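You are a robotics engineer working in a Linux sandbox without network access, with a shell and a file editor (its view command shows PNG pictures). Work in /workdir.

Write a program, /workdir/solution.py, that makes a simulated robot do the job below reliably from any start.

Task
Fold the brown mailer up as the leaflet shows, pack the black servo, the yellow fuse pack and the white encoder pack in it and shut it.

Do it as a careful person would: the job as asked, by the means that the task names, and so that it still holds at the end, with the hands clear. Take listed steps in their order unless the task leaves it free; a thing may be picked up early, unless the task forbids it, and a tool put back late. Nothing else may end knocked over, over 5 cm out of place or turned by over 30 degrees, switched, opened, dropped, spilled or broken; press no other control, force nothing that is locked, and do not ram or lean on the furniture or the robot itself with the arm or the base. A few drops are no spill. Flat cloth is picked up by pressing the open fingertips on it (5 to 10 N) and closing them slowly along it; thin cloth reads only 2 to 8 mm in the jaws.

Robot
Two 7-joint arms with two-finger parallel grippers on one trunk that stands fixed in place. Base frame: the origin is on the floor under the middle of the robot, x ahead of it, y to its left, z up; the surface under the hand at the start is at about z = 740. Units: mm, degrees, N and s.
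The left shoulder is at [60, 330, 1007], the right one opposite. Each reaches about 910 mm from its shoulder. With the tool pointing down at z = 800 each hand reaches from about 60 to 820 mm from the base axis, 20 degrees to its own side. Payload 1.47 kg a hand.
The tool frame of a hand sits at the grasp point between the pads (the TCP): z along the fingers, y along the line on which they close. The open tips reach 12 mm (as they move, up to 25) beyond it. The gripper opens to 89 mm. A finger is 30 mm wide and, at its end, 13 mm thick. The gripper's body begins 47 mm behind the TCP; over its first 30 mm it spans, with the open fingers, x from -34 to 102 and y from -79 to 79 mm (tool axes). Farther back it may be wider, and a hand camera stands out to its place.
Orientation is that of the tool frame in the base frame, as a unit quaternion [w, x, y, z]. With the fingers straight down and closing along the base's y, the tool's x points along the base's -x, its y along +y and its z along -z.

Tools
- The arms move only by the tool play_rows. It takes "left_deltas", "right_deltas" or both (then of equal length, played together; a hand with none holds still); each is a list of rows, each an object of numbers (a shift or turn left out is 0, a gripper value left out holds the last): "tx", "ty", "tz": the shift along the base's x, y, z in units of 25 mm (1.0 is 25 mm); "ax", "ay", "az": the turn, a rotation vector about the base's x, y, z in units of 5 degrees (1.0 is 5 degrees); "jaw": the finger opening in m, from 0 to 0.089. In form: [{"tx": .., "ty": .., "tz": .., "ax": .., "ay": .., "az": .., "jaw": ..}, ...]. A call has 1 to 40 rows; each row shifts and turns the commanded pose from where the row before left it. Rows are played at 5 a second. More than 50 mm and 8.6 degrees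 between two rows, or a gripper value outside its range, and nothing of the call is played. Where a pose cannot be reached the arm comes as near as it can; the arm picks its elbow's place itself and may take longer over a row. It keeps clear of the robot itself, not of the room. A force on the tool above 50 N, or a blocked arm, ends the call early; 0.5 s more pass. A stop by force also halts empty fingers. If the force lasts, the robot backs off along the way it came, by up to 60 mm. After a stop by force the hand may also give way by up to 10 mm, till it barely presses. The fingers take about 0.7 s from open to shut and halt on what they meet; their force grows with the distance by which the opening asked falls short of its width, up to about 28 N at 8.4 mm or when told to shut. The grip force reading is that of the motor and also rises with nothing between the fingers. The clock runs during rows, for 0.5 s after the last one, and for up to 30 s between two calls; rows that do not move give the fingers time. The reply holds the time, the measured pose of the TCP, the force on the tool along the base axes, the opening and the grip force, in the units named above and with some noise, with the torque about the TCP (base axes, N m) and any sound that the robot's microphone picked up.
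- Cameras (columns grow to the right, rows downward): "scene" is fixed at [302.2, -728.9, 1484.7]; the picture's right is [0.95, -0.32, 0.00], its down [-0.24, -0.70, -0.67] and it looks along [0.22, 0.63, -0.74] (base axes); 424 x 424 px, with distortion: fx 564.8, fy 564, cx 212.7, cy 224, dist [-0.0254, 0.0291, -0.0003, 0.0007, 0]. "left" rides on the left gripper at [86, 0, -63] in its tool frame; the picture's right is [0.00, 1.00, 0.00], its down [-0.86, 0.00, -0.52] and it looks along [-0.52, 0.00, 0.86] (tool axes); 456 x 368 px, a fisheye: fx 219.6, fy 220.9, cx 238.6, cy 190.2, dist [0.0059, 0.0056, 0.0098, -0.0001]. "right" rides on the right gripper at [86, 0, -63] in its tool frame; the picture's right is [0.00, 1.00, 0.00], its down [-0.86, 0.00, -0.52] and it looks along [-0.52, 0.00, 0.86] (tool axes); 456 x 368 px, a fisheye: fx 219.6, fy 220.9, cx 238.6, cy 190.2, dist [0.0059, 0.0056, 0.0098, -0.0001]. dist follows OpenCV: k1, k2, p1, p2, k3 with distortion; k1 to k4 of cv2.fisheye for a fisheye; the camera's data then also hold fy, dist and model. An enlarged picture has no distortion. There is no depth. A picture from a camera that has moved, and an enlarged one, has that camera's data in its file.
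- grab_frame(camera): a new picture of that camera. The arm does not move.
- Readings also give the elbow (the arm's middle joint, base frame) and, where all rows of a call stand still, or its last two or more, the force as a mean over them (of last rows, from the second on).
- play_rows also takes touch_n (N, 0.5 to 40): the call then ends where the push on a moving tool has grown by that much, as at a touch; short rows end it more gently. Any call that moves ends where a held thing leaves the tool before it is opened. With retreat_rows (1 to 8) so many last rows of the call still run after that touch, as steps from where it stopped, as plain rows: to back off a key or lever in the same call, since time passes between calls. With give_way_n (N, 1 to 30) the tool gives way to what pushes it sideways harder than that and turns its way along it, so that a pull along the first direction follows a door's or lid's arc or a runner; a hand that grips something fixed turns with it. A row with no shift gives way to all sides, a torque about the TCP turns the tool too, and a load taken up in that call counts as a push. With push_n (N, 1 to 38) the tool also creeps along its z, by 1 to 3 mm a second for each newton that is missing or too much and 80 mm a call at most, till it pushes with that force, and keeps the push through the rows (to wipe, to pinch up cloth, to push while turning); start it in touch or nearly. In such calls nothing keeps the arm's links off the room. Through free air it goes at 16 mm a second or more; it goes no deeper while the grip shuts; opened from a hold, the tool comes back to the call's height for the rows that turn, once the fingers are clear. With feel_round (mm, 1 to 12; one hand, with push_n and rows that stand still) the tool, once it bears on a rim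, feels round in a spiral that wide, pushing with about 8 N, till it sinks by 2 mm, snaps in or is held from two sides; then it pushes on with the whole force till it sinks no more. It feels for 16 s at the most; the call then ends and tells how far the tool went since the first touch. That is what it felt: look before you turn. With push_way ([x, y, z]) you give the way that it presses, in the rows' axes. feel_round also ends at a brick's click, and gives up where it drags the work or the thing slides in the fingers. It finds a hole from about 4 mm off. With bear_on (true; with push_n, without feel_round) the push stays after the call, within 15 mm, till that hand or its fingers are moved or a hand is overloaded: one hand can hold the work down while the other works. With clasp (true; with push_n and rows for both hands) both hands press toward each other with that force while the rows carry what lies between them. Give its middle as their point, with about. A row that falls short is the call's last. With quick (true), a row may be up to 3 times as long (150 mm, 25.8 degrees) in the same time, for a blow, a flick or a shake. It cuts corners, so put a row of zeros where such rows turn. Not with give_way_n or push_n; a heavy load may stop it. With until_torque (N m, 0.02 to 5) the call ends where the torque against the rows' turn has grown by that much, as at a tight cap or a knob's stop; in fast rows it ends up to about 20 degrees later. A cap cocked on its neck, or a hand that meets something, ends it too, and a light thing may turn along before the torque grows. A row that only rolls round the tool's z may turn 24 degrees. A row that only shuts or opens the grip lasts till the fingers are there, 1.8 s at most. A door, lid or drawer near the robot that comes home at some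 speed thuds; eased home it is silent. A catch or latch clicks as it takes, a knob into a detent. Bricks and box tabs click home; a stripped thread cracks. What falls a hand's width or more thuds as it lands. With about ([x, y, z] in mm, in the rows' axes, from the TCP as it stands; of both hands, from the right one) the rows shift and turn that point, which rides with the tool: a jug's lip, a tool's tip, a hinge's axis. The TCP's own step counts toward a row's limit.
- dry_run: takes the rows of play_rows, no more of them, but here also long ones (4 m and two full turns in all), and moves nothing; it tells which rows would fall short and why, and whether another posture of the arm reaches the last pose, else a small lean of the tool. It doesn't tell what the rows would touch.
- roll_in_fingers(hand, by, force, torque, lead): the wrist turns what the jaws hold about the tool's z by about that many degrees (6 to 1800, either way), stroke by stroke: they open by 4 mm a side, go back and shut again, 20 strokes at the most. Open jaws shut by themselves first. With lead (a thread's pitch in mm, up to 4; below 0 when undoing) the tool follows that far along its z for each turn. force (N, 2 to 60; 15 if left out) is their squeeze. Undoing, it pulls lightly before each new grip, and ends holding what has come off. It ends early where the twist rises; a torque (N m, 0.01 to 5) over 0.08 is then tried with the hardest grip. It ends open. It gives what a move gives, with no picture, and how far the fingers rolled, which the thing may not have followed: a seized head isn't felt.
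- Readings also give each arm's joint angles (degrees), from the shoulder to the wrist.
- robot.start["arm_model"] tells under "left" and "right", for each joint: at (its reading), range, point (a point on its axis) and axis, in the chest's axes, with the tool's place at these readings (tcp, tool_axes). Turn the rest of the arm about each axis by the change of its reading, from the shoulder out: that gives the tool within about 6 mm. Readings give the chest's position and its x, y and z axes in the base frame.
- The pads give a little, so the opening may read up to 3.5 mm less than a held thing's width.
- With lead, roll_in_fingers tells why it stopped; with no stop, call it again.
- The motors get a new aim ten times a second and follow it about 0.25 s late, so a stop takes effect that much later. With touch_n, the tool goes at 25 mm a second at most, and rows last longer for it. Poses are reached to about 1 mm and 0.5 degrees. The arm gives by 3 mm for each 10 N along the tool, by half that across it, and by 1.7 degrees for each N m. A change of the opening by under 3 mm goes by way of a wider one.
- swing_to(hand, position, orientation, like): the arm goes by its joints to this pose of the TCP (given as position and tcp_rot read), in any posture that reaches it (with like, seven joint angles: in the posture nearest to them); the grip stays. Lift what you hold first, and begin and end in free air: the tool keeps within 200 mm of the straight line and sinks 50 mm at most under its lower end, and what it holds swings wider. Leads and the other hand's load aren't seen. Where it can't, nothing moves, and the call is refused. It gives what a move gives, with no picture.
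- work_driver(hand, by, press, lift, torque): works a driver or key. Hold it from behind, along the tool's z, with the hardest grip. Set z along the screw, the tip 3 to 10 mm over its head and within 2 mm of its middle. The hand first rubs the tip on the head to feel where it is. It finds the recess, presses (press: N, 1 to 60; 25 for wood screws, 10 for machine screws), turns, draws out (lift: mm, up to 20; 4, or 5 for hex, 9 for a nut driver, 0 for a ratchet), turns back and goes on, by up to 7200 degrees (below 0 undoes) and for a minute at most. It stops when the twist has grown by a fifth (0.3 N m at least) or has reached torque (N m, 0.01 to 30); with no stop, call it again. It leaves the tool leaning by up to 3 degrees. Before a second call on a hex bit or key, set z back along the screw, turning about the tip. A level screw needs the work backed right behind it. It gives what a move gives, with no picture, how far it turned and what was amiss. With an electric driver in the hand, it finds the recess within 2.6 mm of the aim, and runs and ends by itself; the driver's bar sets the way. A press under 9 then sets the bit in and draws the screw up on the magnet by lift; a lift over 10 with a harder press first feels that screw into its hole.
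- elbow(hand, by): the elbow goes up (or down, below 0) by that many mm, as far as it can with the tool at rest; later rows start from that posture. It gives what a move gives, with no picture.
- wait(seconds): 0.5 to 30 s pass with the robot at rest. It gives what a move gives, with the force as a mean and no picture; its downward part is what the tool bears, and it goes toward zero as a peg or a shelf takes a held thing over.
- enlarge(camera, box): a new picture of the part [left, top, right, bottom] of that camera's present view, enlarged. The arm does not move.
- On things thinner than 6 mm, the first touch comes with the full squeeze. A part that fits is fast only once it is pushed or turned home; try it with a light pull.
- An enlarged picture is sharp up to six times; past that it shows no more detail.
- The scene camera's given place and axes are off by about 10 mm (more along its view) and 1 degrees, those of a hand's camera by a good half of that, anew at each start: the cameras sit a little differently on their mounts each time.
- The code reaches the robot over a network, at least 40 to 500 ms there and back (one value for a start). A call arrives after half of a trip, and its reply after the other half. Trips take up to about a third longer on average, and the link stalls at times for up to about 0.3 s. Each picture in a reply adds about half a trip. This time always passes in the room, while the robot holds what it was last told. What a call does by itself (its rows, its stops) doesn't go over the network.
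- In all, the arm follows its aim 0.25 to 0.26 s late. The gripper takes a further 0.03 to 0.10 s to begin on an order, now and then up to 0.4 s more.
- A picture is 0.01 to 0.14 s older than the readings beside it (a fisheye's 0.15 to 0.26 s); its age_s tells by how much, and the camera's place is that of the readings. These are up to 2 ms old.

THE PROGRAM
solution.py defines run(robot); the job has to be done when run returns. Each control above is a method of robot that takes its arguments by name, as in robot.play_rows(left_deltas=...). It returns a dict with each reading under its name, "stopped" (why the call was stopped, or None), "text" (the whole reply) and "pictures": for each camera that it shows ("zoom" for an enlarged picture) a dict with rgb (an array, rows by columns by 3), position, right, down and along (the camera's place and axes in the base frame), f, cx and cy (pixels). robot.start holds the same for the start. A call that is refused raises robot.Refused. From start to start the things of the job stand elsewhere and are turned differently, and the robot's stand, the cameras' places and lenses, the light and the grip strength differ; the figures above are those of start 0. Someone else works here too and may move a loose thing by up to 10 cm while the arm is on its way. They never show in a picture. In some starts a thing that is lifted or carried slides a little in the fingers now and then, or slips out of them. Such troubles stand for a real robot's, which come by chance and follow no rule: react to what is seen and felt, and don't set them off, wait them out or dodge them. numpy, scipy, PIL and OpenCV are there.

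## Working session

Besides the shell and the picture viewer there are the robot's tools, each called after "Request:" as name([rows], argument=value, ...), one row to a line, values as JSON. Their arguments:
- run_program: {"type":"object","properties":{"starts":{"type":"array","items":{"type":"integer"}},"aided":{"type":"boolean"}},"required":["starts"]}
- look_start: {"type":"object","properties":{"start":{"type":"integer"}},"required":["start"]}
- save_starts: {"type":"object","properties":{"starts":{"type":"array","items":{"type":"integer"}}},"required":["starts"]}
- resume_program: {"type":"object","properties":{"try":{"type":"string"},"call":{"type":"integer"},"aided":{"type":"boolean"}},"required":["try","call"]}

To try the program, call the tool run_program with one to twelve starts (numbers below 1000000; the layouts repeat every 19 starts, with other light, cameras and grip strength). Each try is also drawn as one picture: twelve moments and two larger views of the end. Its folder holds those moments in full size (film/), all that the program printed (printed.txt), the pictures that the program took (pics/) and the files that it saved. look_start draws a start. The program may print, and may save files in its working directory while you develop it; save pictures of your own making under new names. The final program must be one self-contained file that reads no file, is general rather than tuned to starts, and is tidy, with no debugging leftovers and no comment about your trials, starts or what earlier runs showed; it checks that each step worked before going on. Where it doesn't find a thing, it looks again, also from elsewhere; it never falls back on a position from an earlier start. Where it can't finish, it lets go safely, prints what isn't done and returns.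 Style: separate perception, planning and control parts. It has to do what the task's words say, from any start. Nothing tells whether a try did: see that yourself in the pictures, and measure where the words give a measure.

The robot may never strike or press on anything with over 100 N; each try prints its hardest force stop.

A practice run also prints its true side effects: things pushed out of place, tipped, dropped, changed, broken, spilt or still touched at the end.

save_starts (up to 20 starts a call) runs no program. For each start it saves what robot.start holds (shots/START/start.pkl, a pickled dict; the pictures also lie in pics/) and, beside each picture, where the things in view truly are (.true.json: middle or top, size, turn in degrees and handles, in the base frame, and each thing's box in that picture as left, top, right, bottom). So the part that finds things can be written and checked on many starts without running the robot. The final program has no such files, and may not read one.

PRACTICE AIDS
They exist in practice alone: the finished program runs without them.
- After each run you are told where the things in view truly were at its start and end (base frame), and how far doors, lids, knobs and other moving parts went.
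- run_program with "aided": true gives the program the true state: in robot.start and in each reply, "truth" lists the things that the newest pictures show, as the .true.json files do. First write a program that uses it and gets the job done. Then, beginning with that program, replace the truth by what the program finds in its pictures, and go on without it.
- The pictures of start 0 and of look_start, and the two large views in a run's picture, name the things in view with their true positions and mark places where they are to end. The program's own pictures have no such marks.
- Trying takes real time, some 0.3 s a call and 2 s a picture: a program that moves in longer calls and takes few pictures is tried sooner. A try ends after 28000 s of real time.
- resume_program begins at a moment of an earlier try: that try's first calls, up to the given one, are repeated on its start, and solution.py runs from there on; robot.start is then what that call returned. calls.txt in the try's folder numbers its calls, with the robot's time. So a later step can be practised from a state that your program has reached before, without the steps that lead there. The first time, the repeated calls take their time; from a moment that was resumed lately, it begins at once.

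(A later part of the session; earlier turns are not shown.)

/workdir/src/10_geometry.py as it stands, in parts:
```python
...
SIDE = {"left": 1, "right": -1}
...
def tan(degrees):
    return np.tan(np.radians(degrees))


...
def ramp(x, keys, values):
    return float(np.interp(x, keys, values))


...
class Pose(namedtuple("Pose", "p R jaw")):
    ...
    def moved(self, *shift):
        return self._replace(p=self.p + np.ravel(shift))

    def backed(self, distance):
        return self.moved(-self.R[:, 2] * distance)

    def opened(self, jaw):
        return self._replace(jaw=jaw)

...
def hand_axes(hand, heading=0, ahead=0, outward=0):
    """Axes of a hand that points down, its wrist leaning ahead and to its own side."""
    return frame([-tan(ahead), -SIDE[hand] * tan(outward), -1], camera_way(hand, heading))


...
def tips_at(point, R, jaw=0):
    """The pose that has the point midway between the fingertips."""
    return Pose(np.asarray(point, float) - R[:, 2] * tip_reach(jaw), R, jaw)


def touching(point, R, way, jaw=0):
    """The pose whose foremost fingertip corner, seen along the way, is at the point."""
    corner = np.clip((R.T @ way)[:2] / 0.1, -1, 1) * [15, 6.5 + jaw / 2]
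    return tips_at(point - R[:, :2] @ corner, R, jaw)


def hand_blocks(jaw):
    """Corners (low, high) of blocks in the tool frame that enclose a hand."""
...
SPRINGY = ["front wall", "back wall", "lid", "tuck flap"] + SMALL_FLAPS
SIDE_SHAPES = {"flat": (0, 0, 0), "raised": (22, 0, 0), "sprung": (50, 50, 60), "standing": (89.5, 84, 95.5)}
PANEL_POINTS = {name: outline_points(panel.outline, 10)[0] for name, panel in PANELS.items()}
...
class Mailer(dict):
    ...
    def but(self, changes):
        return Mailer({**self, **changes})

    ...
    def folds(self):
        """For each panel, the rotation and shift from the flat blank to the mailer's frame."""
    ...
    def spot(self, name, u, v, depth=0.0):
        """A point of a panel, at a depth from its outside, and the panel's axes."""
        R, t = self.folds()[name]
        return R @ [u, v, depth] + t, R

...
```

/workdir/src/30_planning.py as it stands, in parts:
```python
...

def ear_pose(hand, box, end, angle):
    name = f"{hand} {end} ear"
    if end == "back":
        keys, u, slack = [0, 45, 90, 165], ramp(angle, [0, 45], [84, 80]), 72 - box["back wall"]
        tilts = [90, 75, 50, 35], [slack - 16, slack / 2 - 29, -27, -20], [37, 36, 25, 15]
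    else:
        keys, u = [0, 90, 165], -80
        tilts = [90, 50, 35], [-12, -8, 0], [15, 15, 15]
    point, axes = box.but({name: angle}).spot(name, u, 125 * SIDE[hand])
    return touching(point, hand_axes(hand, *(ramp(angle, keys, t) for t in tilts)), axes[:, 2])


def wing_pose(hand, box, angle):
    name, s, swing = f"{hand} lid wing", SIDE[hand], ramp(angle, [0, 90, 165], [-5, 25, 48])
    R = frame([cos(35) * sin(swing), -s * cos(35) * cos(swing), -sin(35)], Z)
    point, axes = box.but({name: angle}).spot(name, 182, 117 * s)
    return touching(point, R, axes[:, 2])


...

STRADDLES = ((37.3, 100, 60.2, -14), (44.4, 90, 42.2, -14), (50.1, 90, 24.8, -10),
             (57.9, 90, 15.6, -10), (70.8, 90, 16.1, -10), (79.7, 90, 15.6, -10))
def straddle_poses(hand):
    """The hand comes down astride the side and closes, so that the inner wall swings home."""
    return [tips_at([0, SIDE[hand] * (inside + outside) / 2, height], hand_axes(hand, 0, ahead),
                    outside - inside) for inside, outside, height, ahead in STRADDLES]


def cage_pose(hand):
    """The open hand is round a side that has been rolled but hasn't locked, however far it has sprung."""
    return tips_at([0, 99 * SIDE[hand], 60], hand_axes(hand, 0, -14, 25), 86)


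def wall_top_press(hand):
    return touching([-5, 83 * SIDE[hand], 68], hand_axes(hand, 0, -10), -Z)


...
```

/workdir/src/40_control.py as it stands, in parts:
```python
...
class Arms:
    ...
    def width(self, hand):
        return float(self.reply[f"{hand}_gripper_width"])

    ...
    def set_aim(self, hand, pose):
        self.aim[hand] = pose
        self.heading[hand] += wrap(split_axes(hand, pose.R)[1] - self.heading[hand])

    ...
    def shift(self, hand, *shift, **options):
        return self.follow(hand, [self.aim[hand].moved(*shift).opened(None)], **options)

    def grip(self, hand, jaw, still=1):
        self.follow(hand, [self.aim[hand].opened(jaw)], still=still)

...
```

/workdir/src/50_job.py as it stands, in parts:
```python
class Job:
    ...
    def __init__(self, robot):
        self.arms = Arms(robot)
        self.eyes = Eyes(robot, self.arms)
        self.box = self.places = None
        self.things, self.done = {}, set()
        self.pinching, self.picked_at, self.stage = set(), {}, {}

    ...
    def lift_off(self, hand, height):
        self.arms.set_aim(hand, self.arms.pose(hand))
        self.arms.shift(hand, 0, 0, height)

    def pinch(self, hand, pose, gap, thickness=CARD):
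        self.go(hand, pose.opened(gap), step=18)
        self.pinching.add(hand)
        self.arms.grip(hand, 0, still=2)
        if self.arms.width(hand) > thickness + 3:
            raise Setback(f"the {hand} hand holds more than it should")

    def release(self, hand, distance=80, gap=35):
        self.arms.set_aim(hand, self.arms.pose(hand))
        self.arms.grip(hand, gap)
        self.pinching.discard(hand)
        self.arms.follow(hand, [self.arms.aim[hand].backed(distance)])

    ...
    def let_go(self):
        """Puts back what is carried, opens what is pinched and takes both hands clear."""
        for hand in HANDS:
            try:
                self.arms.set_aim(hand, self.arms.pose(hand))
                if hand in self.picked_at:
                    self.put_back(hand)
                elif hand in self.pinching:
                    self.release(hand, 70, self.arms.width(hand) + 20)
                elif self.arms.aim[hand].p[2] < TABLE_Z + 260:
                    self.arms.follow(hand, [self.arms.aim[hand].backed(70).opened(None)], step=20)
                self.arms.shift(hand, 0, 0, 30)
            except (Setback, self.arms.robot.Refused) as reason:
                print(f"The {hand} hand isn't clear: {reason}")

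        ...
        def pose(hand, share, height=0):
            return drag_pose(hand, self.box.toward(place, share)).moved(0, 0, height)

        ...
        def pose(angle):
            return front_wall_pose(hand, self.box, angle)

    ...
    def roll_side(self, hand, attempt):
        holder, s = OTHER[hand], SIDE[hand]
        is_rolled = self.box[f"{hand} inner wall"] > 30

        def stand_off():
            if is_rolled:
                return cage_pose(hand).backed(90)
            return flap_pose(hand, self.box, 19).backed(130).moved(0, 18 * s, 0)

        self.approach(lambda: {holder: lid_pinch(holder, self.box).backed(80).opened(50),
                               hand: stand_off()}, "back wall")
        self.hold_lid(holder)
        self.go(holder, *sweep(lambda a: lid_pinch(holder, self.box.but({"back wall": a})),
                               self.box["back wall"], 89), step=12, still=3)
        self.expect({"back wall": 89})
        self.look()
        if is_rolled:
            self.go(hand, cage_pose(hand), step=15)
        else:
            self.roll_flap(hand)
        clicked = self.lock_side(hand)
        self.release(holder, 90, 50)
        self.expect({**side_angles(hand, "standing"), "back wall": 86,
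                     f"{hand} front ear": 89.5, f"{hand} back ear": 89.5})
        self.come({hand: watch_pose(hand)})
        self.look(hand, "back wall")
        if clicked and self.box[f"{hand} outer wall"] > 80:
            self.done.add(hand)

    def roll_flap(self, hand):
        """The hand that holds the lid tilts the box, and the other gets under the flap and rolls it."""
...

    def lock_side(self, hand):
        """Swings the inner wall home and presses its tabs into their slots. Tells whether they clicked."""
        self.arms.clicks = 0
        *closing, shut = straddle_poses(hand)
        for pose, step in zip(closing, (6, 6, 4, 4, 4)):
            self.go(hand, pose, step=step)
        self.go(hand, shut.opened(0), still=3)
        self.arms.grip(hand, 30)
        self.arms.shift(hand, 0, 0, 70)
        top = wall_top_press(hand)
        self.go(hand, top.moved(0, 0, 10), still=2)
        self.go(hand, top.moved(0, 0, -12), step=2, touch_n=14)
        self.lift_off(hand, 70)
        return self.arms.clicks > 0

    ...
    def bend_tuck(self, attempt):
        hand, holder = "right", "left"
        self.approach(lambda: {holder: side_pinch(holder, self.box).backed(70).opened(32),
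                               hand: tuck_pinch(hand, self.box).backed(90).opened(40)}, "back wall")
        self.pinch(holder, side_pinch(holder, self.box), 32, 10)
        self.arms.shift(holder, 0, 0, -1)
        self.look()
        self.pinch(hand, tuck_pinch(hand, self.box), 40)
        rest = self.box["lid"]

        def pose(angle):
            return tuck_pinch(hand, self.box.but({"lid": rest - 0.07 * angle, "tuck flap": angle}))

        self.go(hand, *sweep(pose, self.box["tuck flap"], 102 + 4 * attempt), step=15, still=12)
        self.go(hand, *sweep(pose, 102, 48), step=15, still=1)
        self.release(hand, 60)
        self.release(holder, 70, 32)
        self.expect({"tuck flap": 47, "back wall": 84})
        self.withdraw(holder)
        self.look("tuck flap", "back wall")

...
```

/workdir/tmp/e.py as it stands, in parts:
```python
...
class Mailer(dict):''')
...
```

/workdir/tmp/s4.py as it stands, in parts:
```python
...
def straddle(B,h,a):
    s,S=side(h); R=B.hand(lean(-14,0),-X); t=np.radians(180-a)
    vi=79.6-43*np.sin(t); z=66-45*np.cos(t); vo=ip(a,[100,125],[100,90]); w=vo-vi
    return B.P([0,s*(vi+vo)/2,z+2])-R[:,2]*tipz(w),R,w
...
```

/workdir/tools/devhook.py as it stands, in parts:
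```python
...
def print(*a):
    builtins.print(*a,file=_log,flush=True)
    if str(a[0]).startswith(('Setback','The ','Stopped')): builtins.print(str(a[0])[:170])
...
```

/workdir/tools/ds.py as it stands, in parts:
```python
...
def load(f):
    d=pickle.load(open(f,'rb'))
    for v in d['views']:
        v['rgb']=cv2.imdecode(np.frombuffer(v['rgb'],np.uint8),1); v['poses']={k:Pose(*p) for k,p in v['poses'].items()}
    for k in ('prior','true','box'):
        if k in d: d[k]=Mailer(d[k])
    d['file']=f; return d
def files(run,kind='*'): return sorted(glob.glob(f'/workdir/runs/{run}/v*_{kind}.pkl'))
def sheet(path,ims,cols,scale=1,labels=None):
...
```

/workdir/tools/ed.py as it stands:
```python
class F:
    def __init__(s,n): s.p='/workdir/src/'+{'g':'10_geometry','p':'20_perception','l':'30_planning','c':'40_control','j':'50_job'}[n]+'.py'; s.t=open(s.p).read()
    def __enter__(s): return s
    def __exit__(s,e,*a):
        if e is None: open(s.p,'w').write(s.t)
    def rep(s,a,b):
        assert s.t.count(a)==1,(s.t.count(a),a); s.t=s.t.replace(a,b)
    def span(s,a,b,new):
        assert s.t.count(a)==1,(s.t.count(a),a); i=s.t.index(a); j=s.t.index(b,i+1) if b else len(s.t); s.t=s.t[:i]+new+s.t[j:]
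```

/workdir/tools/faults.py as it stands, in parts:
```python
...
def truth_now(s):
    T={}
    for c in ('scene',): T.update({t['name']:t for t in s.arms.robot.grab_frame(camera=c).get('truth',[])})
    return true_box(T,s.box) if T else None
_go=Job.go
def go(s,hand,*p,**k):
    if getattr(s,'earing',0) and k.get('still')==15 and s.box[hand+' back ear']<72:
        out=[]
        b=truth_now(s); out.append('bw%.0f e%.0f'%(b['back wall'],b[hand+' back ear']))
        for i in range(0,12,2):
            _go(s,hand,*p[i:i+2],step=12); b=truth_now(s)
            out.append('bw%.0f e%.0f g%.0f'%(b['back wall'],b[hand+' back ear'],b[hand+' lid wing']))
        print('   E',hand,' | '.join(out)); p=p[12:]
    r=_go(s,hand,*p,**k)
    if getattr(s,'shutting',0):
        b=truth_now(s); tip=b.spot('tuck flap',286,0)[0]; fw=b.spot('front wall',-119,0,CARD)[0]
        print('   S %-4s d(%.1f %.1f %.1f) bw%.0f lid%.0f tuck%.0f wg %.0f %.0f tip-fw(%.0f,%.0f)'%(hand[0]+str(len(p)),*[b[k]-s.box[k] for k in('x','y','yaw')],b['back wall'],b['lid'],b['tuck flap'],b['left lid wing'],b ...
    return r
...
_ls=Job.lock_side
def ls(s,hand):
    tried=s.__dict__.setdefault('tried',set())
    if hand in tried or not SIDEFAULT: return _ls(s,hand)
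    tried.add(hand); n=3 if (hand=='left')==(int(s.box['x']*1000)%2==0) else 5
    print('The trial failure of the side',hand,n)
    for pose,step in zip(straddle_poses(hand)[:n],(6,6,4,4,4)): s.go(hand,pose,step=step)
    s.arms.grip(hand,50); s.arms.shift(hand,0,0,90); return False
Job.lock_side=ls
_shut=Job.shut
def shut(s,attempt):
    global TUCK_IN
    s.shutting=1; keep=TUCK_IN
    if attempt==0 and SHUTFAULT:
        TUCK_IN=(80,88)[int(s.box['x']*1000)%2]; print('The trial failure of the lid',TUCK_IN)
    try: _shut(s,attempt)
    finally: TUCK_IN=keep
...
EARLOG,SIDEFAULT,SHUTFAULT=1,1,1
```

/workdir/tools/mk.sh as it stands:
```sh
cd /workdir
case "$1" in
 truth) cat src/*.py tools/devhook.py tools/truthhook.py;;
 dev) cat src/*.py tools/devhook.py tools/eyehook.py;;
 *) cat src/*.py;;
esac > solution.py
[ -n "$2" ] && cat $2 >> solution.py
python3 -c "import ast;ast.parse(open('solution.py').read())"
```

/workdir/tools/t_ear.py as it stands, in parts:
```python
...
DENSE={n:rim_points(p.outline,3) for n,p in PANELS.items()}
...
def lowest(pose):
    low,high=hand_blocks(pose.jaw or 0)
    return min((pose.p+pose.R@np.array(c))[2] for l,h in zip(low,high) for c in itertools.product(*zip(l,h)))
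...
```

```bash
cd /workdir; for d in runs/059_*; do echo $d; grep '^   E ' $d/log.txt; done; sed -n "/## roll the left/,\$p" runs/059_start35/log.txt | cut -c1-230 | head -20;  sed -n "/## roll the left/,\$p" runs/059_start40/log.txt | cut -c1-230 | head -12; python3 - <<'E'
exec(open('tools/ds.py').read())
ims=[]
for run in ('059_start40','059_start42','059_start45'):
    fs=files(run,'track'); log=open(f'runs/{run}/log.txt').read().split('The trial failure')[1]; n=int(log.split('  v')[1].split()[0])
    d=load(glob.glob(f'runs/{run}/v{n:03d}*')[0]); ims+=[np.uint8(255*(v['rgb']/255)**0.7) for v in d['views']]
sheet('tmp/a.png',[ims[i] for i in (0,2,4,1,3,5)],3)
E
```

```text
runs/059_start26
   E right bw69 e-0 | bw74 e18 g0 | bw76 e30 g0 | bw77 e41 g0 | bw80 e54 g0 | bw80 e70 g0 | bw79 e92 g0
   E left bw61 e2 | bw78 e13 g0 | bw60 e24 g0 | bw60 e36 g0 | bw60 e51 g0 | bw85 e69 g0 | bw83 e97 g0
runs/059_start35
   E right bw67 e1 | bw75 e17 g0 | bw77 e29 g0 | bw78 e40 g0 | bw80 e54 g0 | bw80 e69 g0 | bw78 e88 g0
   E left bw61 e4 | bw77 e14 g0 | bw59 e24 g0 | bw59 e37 g0 | bw59 e53 g0 | bw59 e67 g0 | bw82 e93 g0
runs/059_start38
   E right bw68 e1 | bw79 e17 g0 | bw80 e30 g0 | bw80 e41 g0 | bw83 e56 g0 | bw83 e72 g0 | bw82 e93 g0
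   E left bw60 e1 | bw73 e15 g0 | bw60 e26 g0 | bw60 e38 g0 | bw60 e51 g0 | bw60 e67 g0 | bw79 e90 g0
runs/059_start40
   E right bw68 e2 | bw77 e19 g0 | bw78 e30 g0 | bw79 e43 g0 | bw82 e56 g0 | bw84 e73 g0 | bw82 e94 g0
   E left bw57 e1 | bw72 e14 g0 | bw57 e25 g0 | bw57 e36 g0 | bw57 e49 g0 | bw57 e63 g0 | bw78 e84 g0
runs/059_start42
   E right bw69 e0 | bw77 e19 g0 | bw78 e30 g0 | bw79 e42 g0 | bw80 e56 g0 | bw82 e70 g0 | bw80 e89 g0
   E left bw59 e2 | bw76 e14 g0 | bw59 e25 g0 | bw59 e38 g0 | bw59 e52 g0 | bw59 e67 g0 | bw83 e91 g0
runs/059_start45
   E right bw67 e2 | bw77 e20 g0 | bw79 e31 g0 | bw80 e42 g0 | bw81 e57 g0 | bw82 e73 g0 | bw81 e92 g0
   E left bw60 e3 | bw59 e15 g0 | bw59 e28 g0 | bw59 e40 g0 | bw59 e57 g0 | bw59 e74 g0 | bw79 e94 g0
## roll the left side in t520
   swing right [-2, -18, 4, 133, 2, 65, 92] [11, -18, -7, 132, -2, 65, -70] 4.2s
  v30 t531 ag0.96 (472.6,-20.5,-0.0) Lfe=94 Lbe=95 Rfe=93 Rbe=94 bw=55 fw=88 | err [-0.  -1.5 -0. ] 
  v31 t540 ag0.96 (470.9,-19.5,-0.2) Lfe=94 Lbe=95 Rfe=93 Rbe=94 bw=88 fw=88 | err [-0.3 -0.5 -0.2] 
The trial failure of the side left 5
  v32 t577 ag0.95 (471.3,-25.0,-3.8) Lfe=90 Lbe=90 Rfe=93 Rbe=94 bw=72 fw=89 Low=50 Lwt=50 Liw=60 | err [-1.  -0.9 -0.1] Lwt-6 Liw+21
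The attempt to roll the left side in didn't take.
   swing right [1, -18, 2, 133, 1, 65, -88] [9, -18, -6, 132, -2, 65, -145] 2.2s
  v33 t586 ag0.96 (471.6,-25.6,-3.7) Lfe=90 Lbe=90 Rfe=93 Rbe=94 bw=73 fw=89 Low=50 Lwt=50 Liw=60 | err [-0.3 -1.6  0.1] Lwt-6 Liw+21
   swing right [13, -17, -9, 132, -3, 65, -160] [8, -18, -5, 133, -2, 65, -75] 2.8s
  v34 t595 ag0.93 (471.2,-24.9,-3.8) Lfe=90 Lbe=90 Rfe=93 Rbe=94 bw=72 fw=89 Low=50 Lwt=50 Liw=60 | err [-0.8 -0.9 -0. ] Lwt-6 Liw+21
  v35 t603 ag0.94 (468.9,-23.4,-3.7) Lfe=90 Lbe=90 Rfe=93 Rbe=94 bw=88 fw=89 Low=50 Lwt=50 Liw=60 | err [-0.6 -0.4 -0.1] Lwt-6 Liw+21
   ! t628 ['stopped in row 2 (left hand): the held thing left the tool; the commanded pose is now the measured one'] 
   swing left [75, -41, -58, 131, -34, 75, -133] [4, -18, -1, 133, 0, 65, -147] 2.5s
  v36 t640 ag0.52 (498.2,-9.4,-5.9) Lfe=90 Lbe=90 Rfe=93 Rbe=94 bw=93 fw=89 Low=50 Lwt=50 Liw=60 | err [118.6 -10.   -0.5] Lbe-5 bw+26 Low-8 Lwt+43 Liw+53
The attempt to roll the left side in didn't take.
   swing right [3, -18, 0, 134, 2, 64, -84] [4, -18, -1, 133, 0, 65, -147] 2.3s
  v37 t652 ag0.82 (379.5,-9.9,-4.0) Lfe=90 Lbe=90 Rfe=93 Rbe=94 bw=64 fw=88 Low=50 Lwt=50 Liw=60 | err [-1.1 -2.   0.3] Lbe-5 Rbe+4 Lwt+45 Liw+54
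   swing right [8, -18, -5, 133, -2, 65, -162] [6, -18, -3, 133, -1, 65, -71] 2.8s
  v38 t665 ag0.75 (379.9,-9.3,-4.2) Lfe=90 Lbe=90 Rfe=93 Rbe=94 bw=63 fw=88 Low=50 Lwt=50 Liw=60 | err [-0.8 -1.4  0.2] Lbe-5 Rbe+4 Lwt+45 Liw+54
## roll the left side in t349
   swing right [-1, -17, 3, 132, 1, 65, 92] [9, -18, -5, 133, -2, 65, -71] 4.0s
  v22 t358 ag0.89 (457.0,-3.7,-0.1) Lfe=92 Lbe=90 Rfe=93 Rbe=96 bw=57 fw=87 | err [0.6 1.2 0.3] Rbe+4
  v23 t366 ag0.92 (451.4,-5.2,-0.0) Lfe=92 Lbe=90 Rfe=93 Rbe=96 bw=88 fw=84 | err [1.7 0.9 0. ] Rbe+4
The trial failure of the side left 5
  v24 t397 ag0.95 (449.2,-10.5,-5.0) Lfe=90 Lbe=90 Rfe=93 Rbe=96 bw=72 fw=86 Low=50 Lwt=50 Liw=60 | err [0.5 0.8 0.1] Rbe+4 Lwt-6 Liw+19
The attempt to roll the left side in didn't take.
   swing right [-1, -18, 4, 133, 1, 65, -88] [8, -18, -5, 133, -1, 65, -146] 2.0s
  v25 t404 ag0.96 (449.6,-10.5,-4.9) Lfe=90 Lbe=90 Rfe=93 Rbe=96 bw=72 fw=86 Low=50 Lwt=50 Liw=60 | err [1.2 0.6 0.3] Rbe+4 Lwt-6 Liw+19
   swing right [12, -17, -8, 132, -3, 64, -161] [7, -18, -4, 132, -1, 65, -73] 2.5s
  v26 t411 ag0.92 (449.3,-11.0,-4.8) Lfe=90 Lbe=90 Rfe=93 Rbe=96 bw=72 fw=86 Low=50 Lwt=50 Liw=60 | err [0.7 0.2 0.4] Lwt-6 Liw+19
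  v27 t418 ag0.93 (446.0,-11.6,-4.8) Lfe=90 Lbe=90 Rfe=93 Rbe=96 bw=88 fw=86 Low=50 Lwt=50 Liw=60 | err [0.7 0.4 0.3] Rbe+4 Lwt-6 Liw+19
```

View /workdir/tmp/a.png

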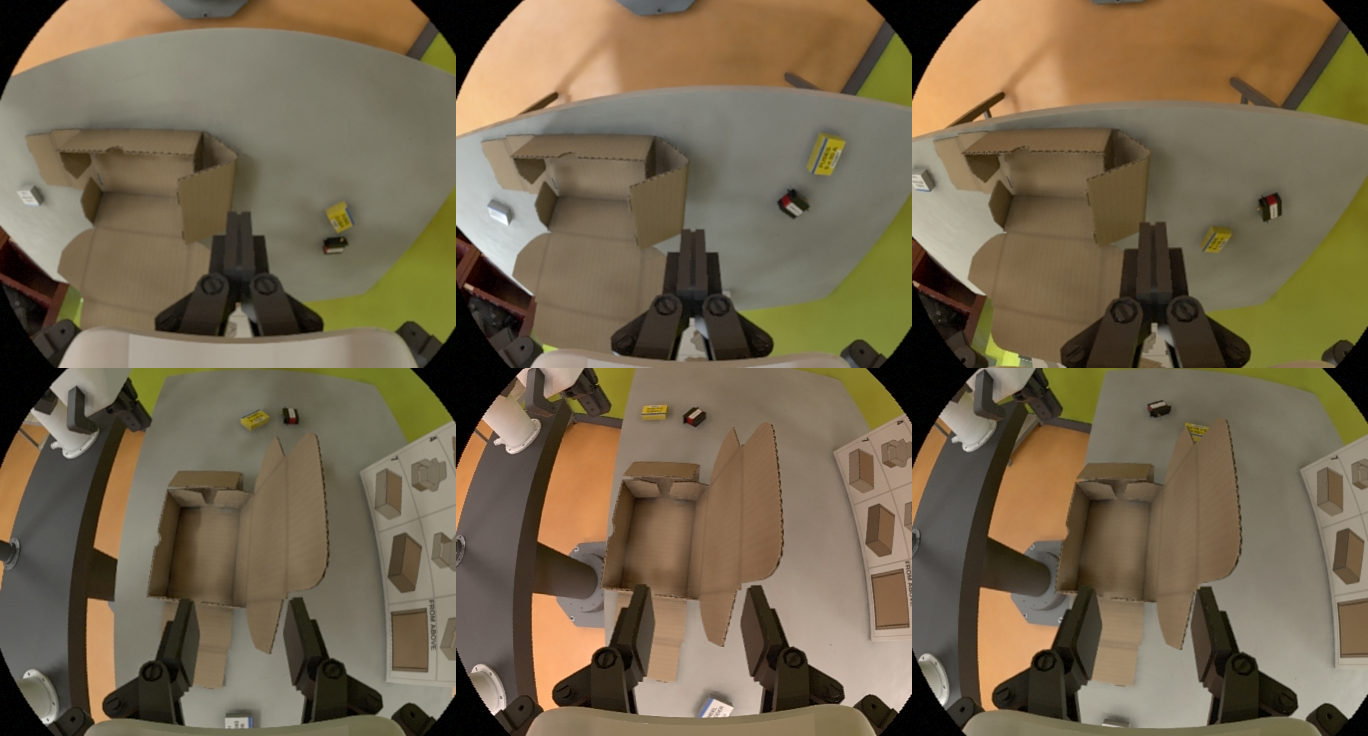

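```bash
cd /workdir; for d in runs/059_*; do grep -A1 "trial failure" $d/log.txt | cut -c1-200; done; cat > tmp/t2.py <<'E'
__name__='x'
exec(open('/workdir/tools/t_ear.py').read())
from scipy.optimize import minimize
KEYS=[0,45,90,165]
def mk(x):
    H,A,O,U=x[0:4],x[4:8],x[8:12],x[12:16]
    def f(box,angle):
        wall=ramp(angle,[0,20,95,150],[box['back wall'],76,78,box['back wall']])
        point,axes=box.but({'left back ear':angle,'back wall':wall}).spot('left back ear',ramp(angle,KEYS,U),125)
        return touching(point,hand_axes('left',*(ramp(angle,KEYS,t) for t in (H,A,O))),axes[:,2])
    return f
PT={}
def pts(bw,names,ear=0):
    k=(bw,names,ear)
    if k not in PT:
        F=Mailer({'back wall':bw,'front wall':88,'left front ear':-12,'left back ear':ear}).folds(); PT[k]=np.vstack([DENSE[n][::2]@F[n][0].T+F[n][1] for n in names])
    return PT[k]
LO,HI=hand_blocks(0)
def c2(pose,P,blocks=slice(None)):
    l=((P-pose.p)@pose.R)[:,None]; d=np.maximum(LO[blocks]-l,l-HI[blocks]); return (np.linalg.norm(np.maximum(d,0),axis=2)+np.minimum(d.max(axis=2),0)).min()
NOTIP=[1,2,3,5,6,7,8,9,10,11]
def ev(f,verbose=False):
    wing=[];ear=[];low=[];fr=[];apx=[]
    for bw in (57,70):
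        box=Mailer({'back wall':bw})
        st=f(box,0).moved(14,0,0)
        for k in (0,0.15,0.3,0.6,1):
            p=st.moved(0,55*k,45*k); apx.append(c2(p,pts(bw,('left back ear',)))); wing.append(c2(p,pts(bw,('left lid wing',))))
        for a in (0,8,16,24,32,40,48,56,64,72,80,90,105,120,140,165):
            p=f(box,a); hi=int(ramp(a,[0,12,50,100,165],[bw+4,80,87,87,66]))
            w=min(c2(p,pts(b,('left lid wing','lid'))) for b in (hi,hi-6,hi-12)); wing.append(w)
            wall=int(ramp(a,[0,20,95,150],[bw,76,78,bw]))
            ear.append(c2(p,pts(wall,('left back ear',),a),NOTIP)); low.append(lowest(p)); fr.append(c2(p,pts(bw,('front wall','left front ear'))))
            if verbose: print(bw,a,'wing %.0f ear %.0f low %.0f front %.0f'%(w,ear[-1],low[-1],fr[-1]))
    return min(wing),min(apx),min(ear),min(low),min(fr)
print('now',np.round(ev(lambda b,a:ear_pose('left',b,'back',a)),1))
x0=np.array([90,75,50,35,-10,-25,-27,-20,37,36,25,15,84,80,80,80.])
print('x0',np.round(ev(mk(x0)),1))
for x in ([90,75,50,35,-10,-25,-30,-20,46,46,36,15,88,86,82,80.],[90,75,45,35,-12,-28,-33,-20,48,48,38,15,88,88,84,80.],[80,60,40,35,-12,-26,-30,-20,48,46,34,15,88,86,82,80.],[90,90,60,35,-10,-20,-30,-20,48,50,44,15,88,88,86,80.]):
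    print(x,np.round(ev(mk(np.array(x))),1))
def cost(x):
    w,a,e,l,fr=ev(mk(x)); return -min(w,20)+3*max(0,5-a)+2*max(0,3-e)+3*max(0,7-l)+2*max(0,12-fr)+0.002*((x-x0)**2).sum()
x=np.array([90,75,50,35,-10,-25,-30,-20,46,46,36,15,88,86,82,80.]); c=cost(x); rng=np.random.default_rng(0); t=time.time()
while time.time()-t<200:
    y=x+rng.normal(size=16)*rng.choice([0.7,2,4])*(rng.random(16)<0.3); y[[3,7,11,15]]=x0[[3,7,11,15]]; y[12:]=np.clip(y[12:],78,90); y=np.round(y); cy=cost(y)
    if cy<c: x,c=y,cy
print(x.tolist(),np.round(ev(mk(x),1),1))
E
python3 tmp/t2.py
```

```text
The trial failure of the side left 5
   ! t441 ['stopped in row 4 (left hand): the held thing left the tool; the commanded pose is now the measured one'] 
The trial failure of the side left 5
  v32 t577 ag0.95 (471.3,-25.0,-3.8) Lfe=90 Lbe=90 Rfe=93 Rbe=94 bw=72 fw=89 Low=50 Lwt=50 Liw=60 | err [-1.  -0.9 -0.1] Lwt-6 Liw+21
The trial failure of the side left 5
  v32 t554 ag0.95 (467.7,-25.4,-2.8) Lfe=90 Lbe=90 Rfe=93 Rbe=95 bw=72 fw=88 Low=50 Lwt=50 Liw=60 | err [0.2 0.6 0.1] Lwt-5 Liw+20
The trial failure of the side left 5
  v24 t397 ag0.95 (449.2,-10.5,-5.0) Lfe=90 Lbe=90 Rfe=93 Rbe=96 bw=72 fw=86 Low=50 Lwt=50 Liw=60 | err [0.5 0.8 0.1] Rbe+4 Lwt-6 Liw+19
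The trial failure of the side left 5
   ! t464 ['stopped in row 4 (left hand): the held thing left the tool; the commanded pose is now the measured one'] 
The trial failure of the side left 5
   ! t447 ['stopped in row 4 (left hand): the held thing left the tool; the commanded pose is now the measured one'] 
now [-5.9  4.3 -0.3  6.1 11.5]
x0 [-4.   3.2  0.1  6.5  9.8]
[90, 75, 50, 35, -10, -25, -30, -20, 46, 46, 36, 15, 88, 86, 82, 80.0] [-1.8  5.9 -0.2  6.4  8. ]
[90, 75, 45, 35, -12, -28, -33, -20, 48, 48, 38, 15, 88, 88, 84, 80.0] [0.8 5.7 0.1 5.9 7.5]
[80, 60, 40, 35, -12, -26, -30, -20, 48, 46, 34, 15, 88, 86, 82, 80.0] [-1.5  5.7  0.4  8.   8.7]
[90, 90, 60, 35, -10, -20, -30, -20, 48, 50, 44, 15, 88, 88, 86, 80.0] [-2.   6.1  0.2  5.7  9.5]
57 0 wing 27 ear 0 low 10 front 84
57 8 wing 31 ear 1 low 14 front 76
57 16 wing 34 ear 2 low 15 front 67
57 24 wing 36 ear 2 low 15 front 60
57 32 wing 37 ear 4 low 15 front 54
57 40 wing 37 ear 6 low 13 front 48
57 48 wing 34 ear 8 low 9 front 46
57 56 wing 25 ear 10 low 10 front 46
57 64 wing 12 ear 12 low 9 front 40
57 72 wing 2 ear 14 low 7 front 36
57 80 wing 3 ear 16 low 12 front 35
57 90 wing 10 ear 14 low 19 front 34
57 105 wing 9 ear 13 low 28 front 34
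57 120 wing 9 ear 13 low 30 front 35
57 140 wing 35 ear 6 low 30 front 19
57 165 wing 32 ear 10 low 19 front 20
70 0 wing 27 ear 1 low 14 front 79
70 8 wing 31 ear 1 low 15 front 73
70 16 wing 34 ear 2 low 15 front 66
70 24 wing 36 ear 2 low 15 front 60
70 32 wing 37 ear 4 low 15 front 54
70 40 wing 37 ear 6 low 13 front 48
70 48 wing 34 ear 8 low 9 front 46
70 56 wing 25 ear 10 low 10 front 46
70 64 wing 12 ear 12 low 9 front 40
70 72 wing 2 ear 14 low 7 front 36
70 80 wing 3 ear 16 low 12 front 35
70 90 wing 10 ear 14 low 19 front 34
70 105 wing 10 ear 13 low 26 front 32
70 120 wing 12 ear 13 low 28 front 32
70 140 wing 42 ear 5 low 27 front 12
70 165 wing 37 ear 8 low 19 front 21
[81.0, 90.0, 46.0, 35.0, -9.0, -34.0, -24.0, -20.0, 44.0, 60.0, 43.0, 15.0, 90.0, 85.0, 86.0, 80.0] [ 2.1  7.   0.5  7.3 12. ]
```

```bash
cd /workdir; cat > tmp/t3.py <<'E'
import sys
src=open('/workdir/tmp/t2.py').read().split("print('now'")[0].replace("KEYS=[0,45,90,165]","KEYS=[0,35,65,100,165]").replace("x[0:4],x[4:8],x[8:12],x[12:16]","x[0:5],x[5:10],x[10:15],x[15:20]")
exec(src)
x0=np.array([90,75,50,35,35,-10,-25,-34,-28,-20,42,42,36,25,15,87,85,83,80,80.])
def cost(x):
    w,a,e,l,fr=ev(mk(x)); return -min(w,22)+3*max(0,5-a)+2*max(0,0.5-e)+3*max(0,7-l)+2*max(0,12-fr)+0.002*((x-x0)**2).sum()
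x=x0.copy(); c=cost(x); rng=np.random.default_rng(int(sys.argv[1])); t=time.time(); print(np.round(ev(mk(x)),1))
while time.time()-t<240:
    y=x+rng.normal(size=20)*rng.choice([0.7,2,5])*(rng.random(20)<0.25); y[[4,9,14,19]]=x0[[4,9,14,19]]; y[15:]=np.clip(y[15:],78,90); y[10:15]=np.clip(y[10:15],0,48); y[:5]=np.clip(y[:5],25,110); y=np.round(y); cy=cost(y)
    if cy<c: x,c=y,cy
print(x.reshape(4,5).astype(int).tolist(),np.round(ev(mk(x),sys.argv[1]=='1'),1))
E
python3 tmp/t3.py 1 > tmp/o1 & python3 tmp/t3.py 2 > tmp/o2; wait; grep -v '^70' tmp/o1; cat tmp/o2
```

```text
[-0.4  5.  -0.1  7.   8.9]
57 0 wing 32 ear 1 low 9 front 79
57 8 wing 32 ear 1 low 12 front 68
57 16 wing 32 ear 1 low 14 front 58
57 24 wing 31 ear 2 low 14 front 49
57 32 wing 31 ear 3 low 14 front 42
57 40 wing 30 ear 5 low 14 front 43
57 48 wing 14 ear 7 low 13 front 38
57 56 wing 14 ear 9 low 8 front 27
57 64 wing 25 ear 9 low 7 front 17
57 72 wing 26 ear 9 low 15 front 20
57 80 wing 25 ear 9 low 24 front 21
57 90 wing 20 ear 8 low 35 front 25
57 105 wing 14 ear 7 low 37 front 33
57 120 wing 16 ear 8 low 36 front 33
57 140 wing 31 ear 5 low 30 front 22
57 165 wing 32 ear 10 low 19 front 20
[[86, 90, 52, 36, 35], [-8, -34, -46, -27, -20], [44, 48, 42, 25, 15], [90, 81, 90, 90, 80]] [13.6  6.8  0.5  7.1 12.1]
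[-0.4  5.  -0.1  7.   8.9]
[[87, 84, 62, 33, 35], [-7, -22, -37, -25, -20], [38, 48, 48, 23, 15], [90, 88, 89, 85, 80]] [ 9.6  5.   0.5  7.1 12. ]
```

```bash
cd /workdir; cat > tmp/t3.py <<'E'
import sys
src=open('/workdir/tmp/t2.py').read().split("print('now'")[0].replace("KEYS=[0,45,90,165]","KEYS=[0,35,65,100,165]").replace("x[0:4],x[4:8],x[8:12],x[12:16]","x[0:5],x[5:10],x[10:15],x[15:20]")
src=src.replace("hi=int(ramp(a,[0,12,50,100,165],[bw+4,80,87,87,66]))","hi=int(ramp(a,[0,12,50,100,165],[bw+4,79,85,85,66])); hi=int(hi+max(0,hi-70)*(ramp(a,KEYS,UU[0])-81)/25)").replace("    def f(box,angle):","    UU[0]=U\n    def f(box,angle):")
UU=[[84,81,80,80,80]]
exec(src)
print('now',np.round(ev(lambda b,a:ear_pose('left',b,'back',a)),1))
x0=np.array([86,80,50,35,35,-8,-27,-38,-27,-20,40,42,36,22,15,87,84,82,80,80.])
def cost(x):
    lean=np.degrees(np.arctan(np.hypot(tan(x[5:10]),tan(x[10:15]))))
    w,a,e,l,fr=ev(mk(x)); return -min(w,22)+3*max(0,5-a)+2*max(0,0.5-e)+3*max(0,6.5-l)+2*max(0,10-fr)+0.002*((x-x0)**2).sum()+max(0,lean.max()-50)
x=x0.copy(); c=cost(x); rng=np.random.default_rng(int(sys.argv[1])); t=time.time(); print(np.round(ev(mk(x)),1))
while time.time()-t<240:
    y=x+rng.normal(size=20)*rng.choice([0.7,2,5])*(rng.random(20)<0.25); y[[4,9,14,19]]=x0[[4,9,14,19]]; y[15:]=np.clip(y[15:],76,90); y[10:15]=np.clip(y[10:15],0,48); y[:5]=np.clip(y[:5],25,110); y=np.round(y); cy=cost(y)
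    if cy<c: x,c=y,cy
print(x.reshape(4,5).astype(int).tolist(),np.round(ev(mk(x),sys.argv[1]=='1'),1))
E
python3 tmp/t3.py 1 > tmp/o1 & python3 tmp/t3.py 2 > tmp/o2; wait; grep -v '^70' tmp/o1; cat tmp/o2
```

```text
now [-5.8  4.3 -0.3  6.1 11.5]
[ 3.9  5.5 -0.5  8.1  9.3]
57 0 wing 26 ear 1 low 9 front 88
57 8 wing 28 ear 1 low 13 front 69
57 16 wing 27 ear 1 low 14 front 50
57 24 wing 28 ear 1 low 14 front 34
57 32 wing 36 ear 1 low 15 front 19
57 40 wing 30 ear 3 low 12 front 18
57 48 wing 21 ear 5 low 12 front 19
57 56 wing 20 ear 7 low 11 front 13
57 64 wing 34 ear 7 low 7 front 10
57 72 wing 37 ear 9 low 15 front 10
57 80 wing 34 ear 10 low 23 front 13
57 90 wing 25 ear 11 low 26 front 19
57 105 wing 20 ear 10 low 29 front 26
57 120 wing 21 ear 11 low 31 front 28
57 140 wing 36 ear 5 low 27 front 20
57 165 wing 32 ear 10 low 19 front 20
[[80, 100, 56, 35, 35], [-4, -43, -45, -26, -20], [44, 36, 31, 22, 15], [90, 78, 80, 81, 80]] [19.6  7.8  0.5  6.9  9.7]
now [-5.8  4.3 -0.3  6.1 11.5]
[ 3.9  5.5 -0.5  8.1  9.3]
[[89, 85, 51, 29, 35], [-10, -46, -41, -27, -20], [45, 30, 36, 22, 15], [90, 76, 79, 79, 80]] [22.   6.2  0.2  7.1 10. ]
```

```bash
cd /workdir; cat > tmp/e.py <<'E'
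exec(open('/workdir/tools/ed.py').read())
with F('g') as f:
    f.rep('"sprung": (50, 50, 60)','"sprung": (48, 52, 46)')
with F('l') as f:
    f.span('def ear_pose(','def wing_pose','''def ear_pose(hand, box, end, angle):
    """The back wall yields while its ear is pushed, so there the hand leans well clear of the lid wing."""
    name, wall = f"{hand} {end} ear", box["back wall"]
    if end == "back":
        keys, wall = [0, 35, 65, 100, 165], ramp(angle, [0, 20, 95, 150], [wall, 76, 78, wall])
        tilts = [86, 88, 53, 32, 35], [-8, -44, -42, -27, -20], [44, 33, 33, 22, 15]
        u = ramp(angle, keys, [89, 77, 79, 80, 80])
    else:
        keys, u = [0, 90, 165], -80
        tilts = [90, 50, 35], [-12, -8, 0], [15, 15, 15]
    point, axes = box.but({name: angle, "back wall": wall}).spot(name, u, 125 * SIDE[hand])
    return touching(point, hand_axes(hand, *(ramp(angle, keys, t) for t in tilts)), axes[:, 2])


''')
    f.span('STRADDLES = ','def wall_top_press','''def straddle(hand, inner, outer, ahead):
    """The hand astride a side, its fingertips ending at two points given by v and z."""
    (v, z), (across, rise) = np.add(inner, outer) / 2, np.subtract(outer, inner)
    R = hand_axes(hand, 0, ahead, np.degrees(np.arctan2(-rise, across)))
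    return tips_at([0, v * SIDE[hand], z], R, np.hypot(across, rise))


def caging_poses(hand, sprung):
    """Gets a rolled side between the fingers; one that has sprung outward is raised on the way."""
    tips = [((37.3, 60.2), (100, 60.2))]
    if sprung:
        tips = [((100, 70), (152, 40)), ((72, 73), (118, 50)), ((44, 66), (92, 56))]
    return [straddle(hand, inner, outer, -14) for inner, outer in tips]


def closing_poses(hand):
    """The hand comes down astride the side and closes, so that the inner wall swings home."""
    return [straddle(hand, (inner, z), (90, z), ahead) for inner, z, ahead in (
        (44.4, 42.2, -14), (50.1, 24.8, -10), (57.9, 15.6, -10), (70.8, 16.1, -10), (79.7, 15.6, -10))]


''')
with F('j') as f:
    f.rep('''        is_rolled = self.box[f"{hand} inner wall"] > 30

        def stand_off():
            if is_rolled:
                return cage_pose(hand).backed(90)
''','''        is_rolled = self.box[f"{hand} inner wall"] > 30
        cage = caging_poses(hand, is_rolled and self.box[f"{hand} outer wall"] < 75)

        def stand_off():
            if is_rolled:
                return cage[0].backed(90)
''')
    f.rep('''        if is_rolled:
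            self.go(hand, cage_pose(hand), step=15)
        else:
            self.roll_flap(hand)
        clicked = self.lock_side(hand)
''','''        if not is_rolled:
            self.roll_flap(hand)
        clicked = self.lock_side(hand, cage)
''')
    f.rep('''def lock_side(self, hand):''','''def lock_side(self, hand, cage):''')
    f.rep('''        self.arms.clicks = 0
        *closing, shut = straddle_poses(hand)
        for pose, step in zip(closing, (6, 6, 4, 4, 4)):
            self.go(hand, pose, step=step)
        self.go(hand, shut.opened(0), still=3)
        self.arms.grip(hand, 30)
        self.arms.shift(hand, 0, 0, 70)
        top = wall_top_press(hand)
''','''        self.arms.clicks, self.to_open[hand] = 0, 80
        *closing, shut = closing_poses(hand)
        self.go(hand, *cage, step=6)
        for pose, step in zip(closing, (6, 4, 4, 4)):
            self.go(hand, pose, step=step)
        self.go(hand, shut.opened(0), still=3)
        self.arms.grip(hand, self.to_open.pop(hand), still=2)
        self.arms.shift(hand, 0, 0, 70)
        top = wall_top_press(hand)
''')
    f.rep("self.pinching, self.picked_at, self.stage = set(), {}, {}","self.to_open, self.picked_at, self.stage = {}, {}, {}")
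    f.rep("        self.pinching.add(hand)\n","        self.to_open[hand] = gap\n")
    f.rep('''    def release(self, hand, distance=80, gap=35):
        self.arms.set_aim(hand, self.arms.pose(hand))
        self.arms.grip(hand, gap)
        self.pinching.discard(hand)
''','''    def release(self, hand, distance=80):
        self.arms.set_aim(hand, self.arms.pose(hand))
        self.arms.grip(hand, self.to_open[hand])
        del self.to_open[hand]
''')
    f.rep('''                elif hand in self.pinching:
                    self.release(hand, 70, self.arms.width(hand) + 20)
''','''                elif hand in self.to_open:
                    self.release(hand, 70)
''')
    f.t=f.t.replace("self.release(holder, 90, 50)","self.release(holder, 90)").replace("self.release(holder, 70, 32)","self.release(holder, 70)")
E
python3 tmp/e.py; grep -n "release(\|pinching\|\.pinch(" src/50_job.py; python3 - <<'E'
s=open('/workdir/tools/faults.py').read()
a=s.index('def ls('); b=s.index('Job.lock_side=ls')
s=s[:a]+'''def ls(s,hand,cage):
    tried=s.__dict__.setdefault('tried',set())
    if hand in tried or not SIDEFAULT: return _ls(s,hand,cage)
    tried.add(hand); n=int(s.box['x']*1000)%3
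    print('The trial failure of the side',hand,n)
    s.go(hand,*cage,step=6); cl=closing_poses(hand)
    for pose,step in zip(cl[:(1,4,4)[n]],(6,4,4,4)): s.go(hand,pose,step=step)
    if n==2: s.go(hand,cl[-1].opened(0),still=3)
    s.arms.grip(hand,80,still=2); s.arms.shift(hand,0,0,70)
    if n<2:
        top=wall_top_press(hand); s.go(hand,top.moved(0,0,10),still=2); s.go(hand,top.moved(0,0,-12),step=2,touch_n=14); s.lift_off(hand,70)
    return False
'''+s[b:]
s=s.replace("    for c in ('scene',): T.update","    for c in ('scene','left','right')[:3 if getattr(s,'earing',0) else 1]: T.update").replace("range(0,12,2):\n            _go(s,hand,*p[i:i+2]","range(0,12,3):\n            _go(s,hand,*p[i:i+3]")
open('/workdir/tools/faults.py','w').write(s)
E
sh tools/mk.sh dev tools/faults.py; (timeout 550 python3 tools/mock.py 3 11 > tmp/m1 2>&1 &  timeout 550 python3 tools/mock.py 3 7 > tmp/m2 2>&1; wait); cat tmp/m1 tmp/m2 | cut -c1-170
```

```text
139:    def release(self, hand, distance=80):
161:                    self.release(hand, 70)
280:        self.pinch(hand, front_pinch(hand, self.box), 40)
298:            self.release("left")
343:        self.release(holder)
349:        self.pinch(holder, lid_pinch(holder, self.box), 50)
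371:        self.release(holder, 90)
599:        self.release(holder, 90)
607:        self.pinch(holder, side_pinch(holder, self.box), 32, 10)
610:        self.pinch(hand, tuck_pinch(hand, self.box), 40)
618:        self.release(hand, 60)
619:        self.release(holder, 70)
== layout 11
   put black servo [578. 280. 769.]
   put yellow fuse pack [478. 320. 769.]
The mailer is folded, packed and shut.
edge 228 at [(323, -80), (393, -20), (468, -20)] t 617 calls 271 pics 86
  crease the back wall         r q4        -6  self.arms.travel({hand: [pose(hand, 1 + slip, 35)] for hand in HANDS})
  crease the back wall         l beam     -13  self.slip_under("left", start)
  raise the front wall         hands      -16  self.go(hand, *sweep(pose, 130, peak), step=2.5, still=3)
  raise the front wall         l beam     -13  self.slip_under(hand, pose(first))
  raise the front wall         l q7        -2  self.go(hand, *sweep(pose, 130, peak), step=2.5, still=3)
  raise the back wall          r q4        -4  self.go(hand, *sweep(pose, 90, 136 + 3 * attempt), step=25, still=20)
  raise the back wall          l q7        -1  self.hold_front("left")
  raise the back wall          l q4        -1  self.hold_front("left")
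  fold the right ears in       r q7        -8  self.go(hand, *sweep(pose, first, 168 if end == "back" else 165), step
  fold the right ears in       r q4        -6  self.go(hand, start.moved(0, 55 * s, 45) if end == "back" else start.m
  fold the left ears in        l q4        -3  self.go(hand, start.moved(0, 55 * s, 45) if end == "back" else start.m
  bend the tuck flap           r q6        -6  self.go(hand, *sweep(pose, self.box["tuck flap"], 102 + 4 * attempt), 
== layout 7
   put black servo [578. 300. 769.]
The mailer is folded, packed and shut.
edge 428 at [(523, -20), (523, -20), (508, -20)] t 571 calls 248 pics 81
  raise the front wall         hands      -16  self.go(hand, *sweep(pose, 130, peak), step=2.5, still=3)
  fold the right ears in       r q7        -8  self.go(hand, *sweep(pose, first, 168 if end == "back" else 165), step
  pack the yellow fuse pack    l box      -13  grasp = self.pick(hand, name, lambda thing: grasps(
  bend the tuck flap           r q7        -0  self.go(hand, *sweep(pose, self.box["tuck flap"], 102 + 4 * attempt), 
```

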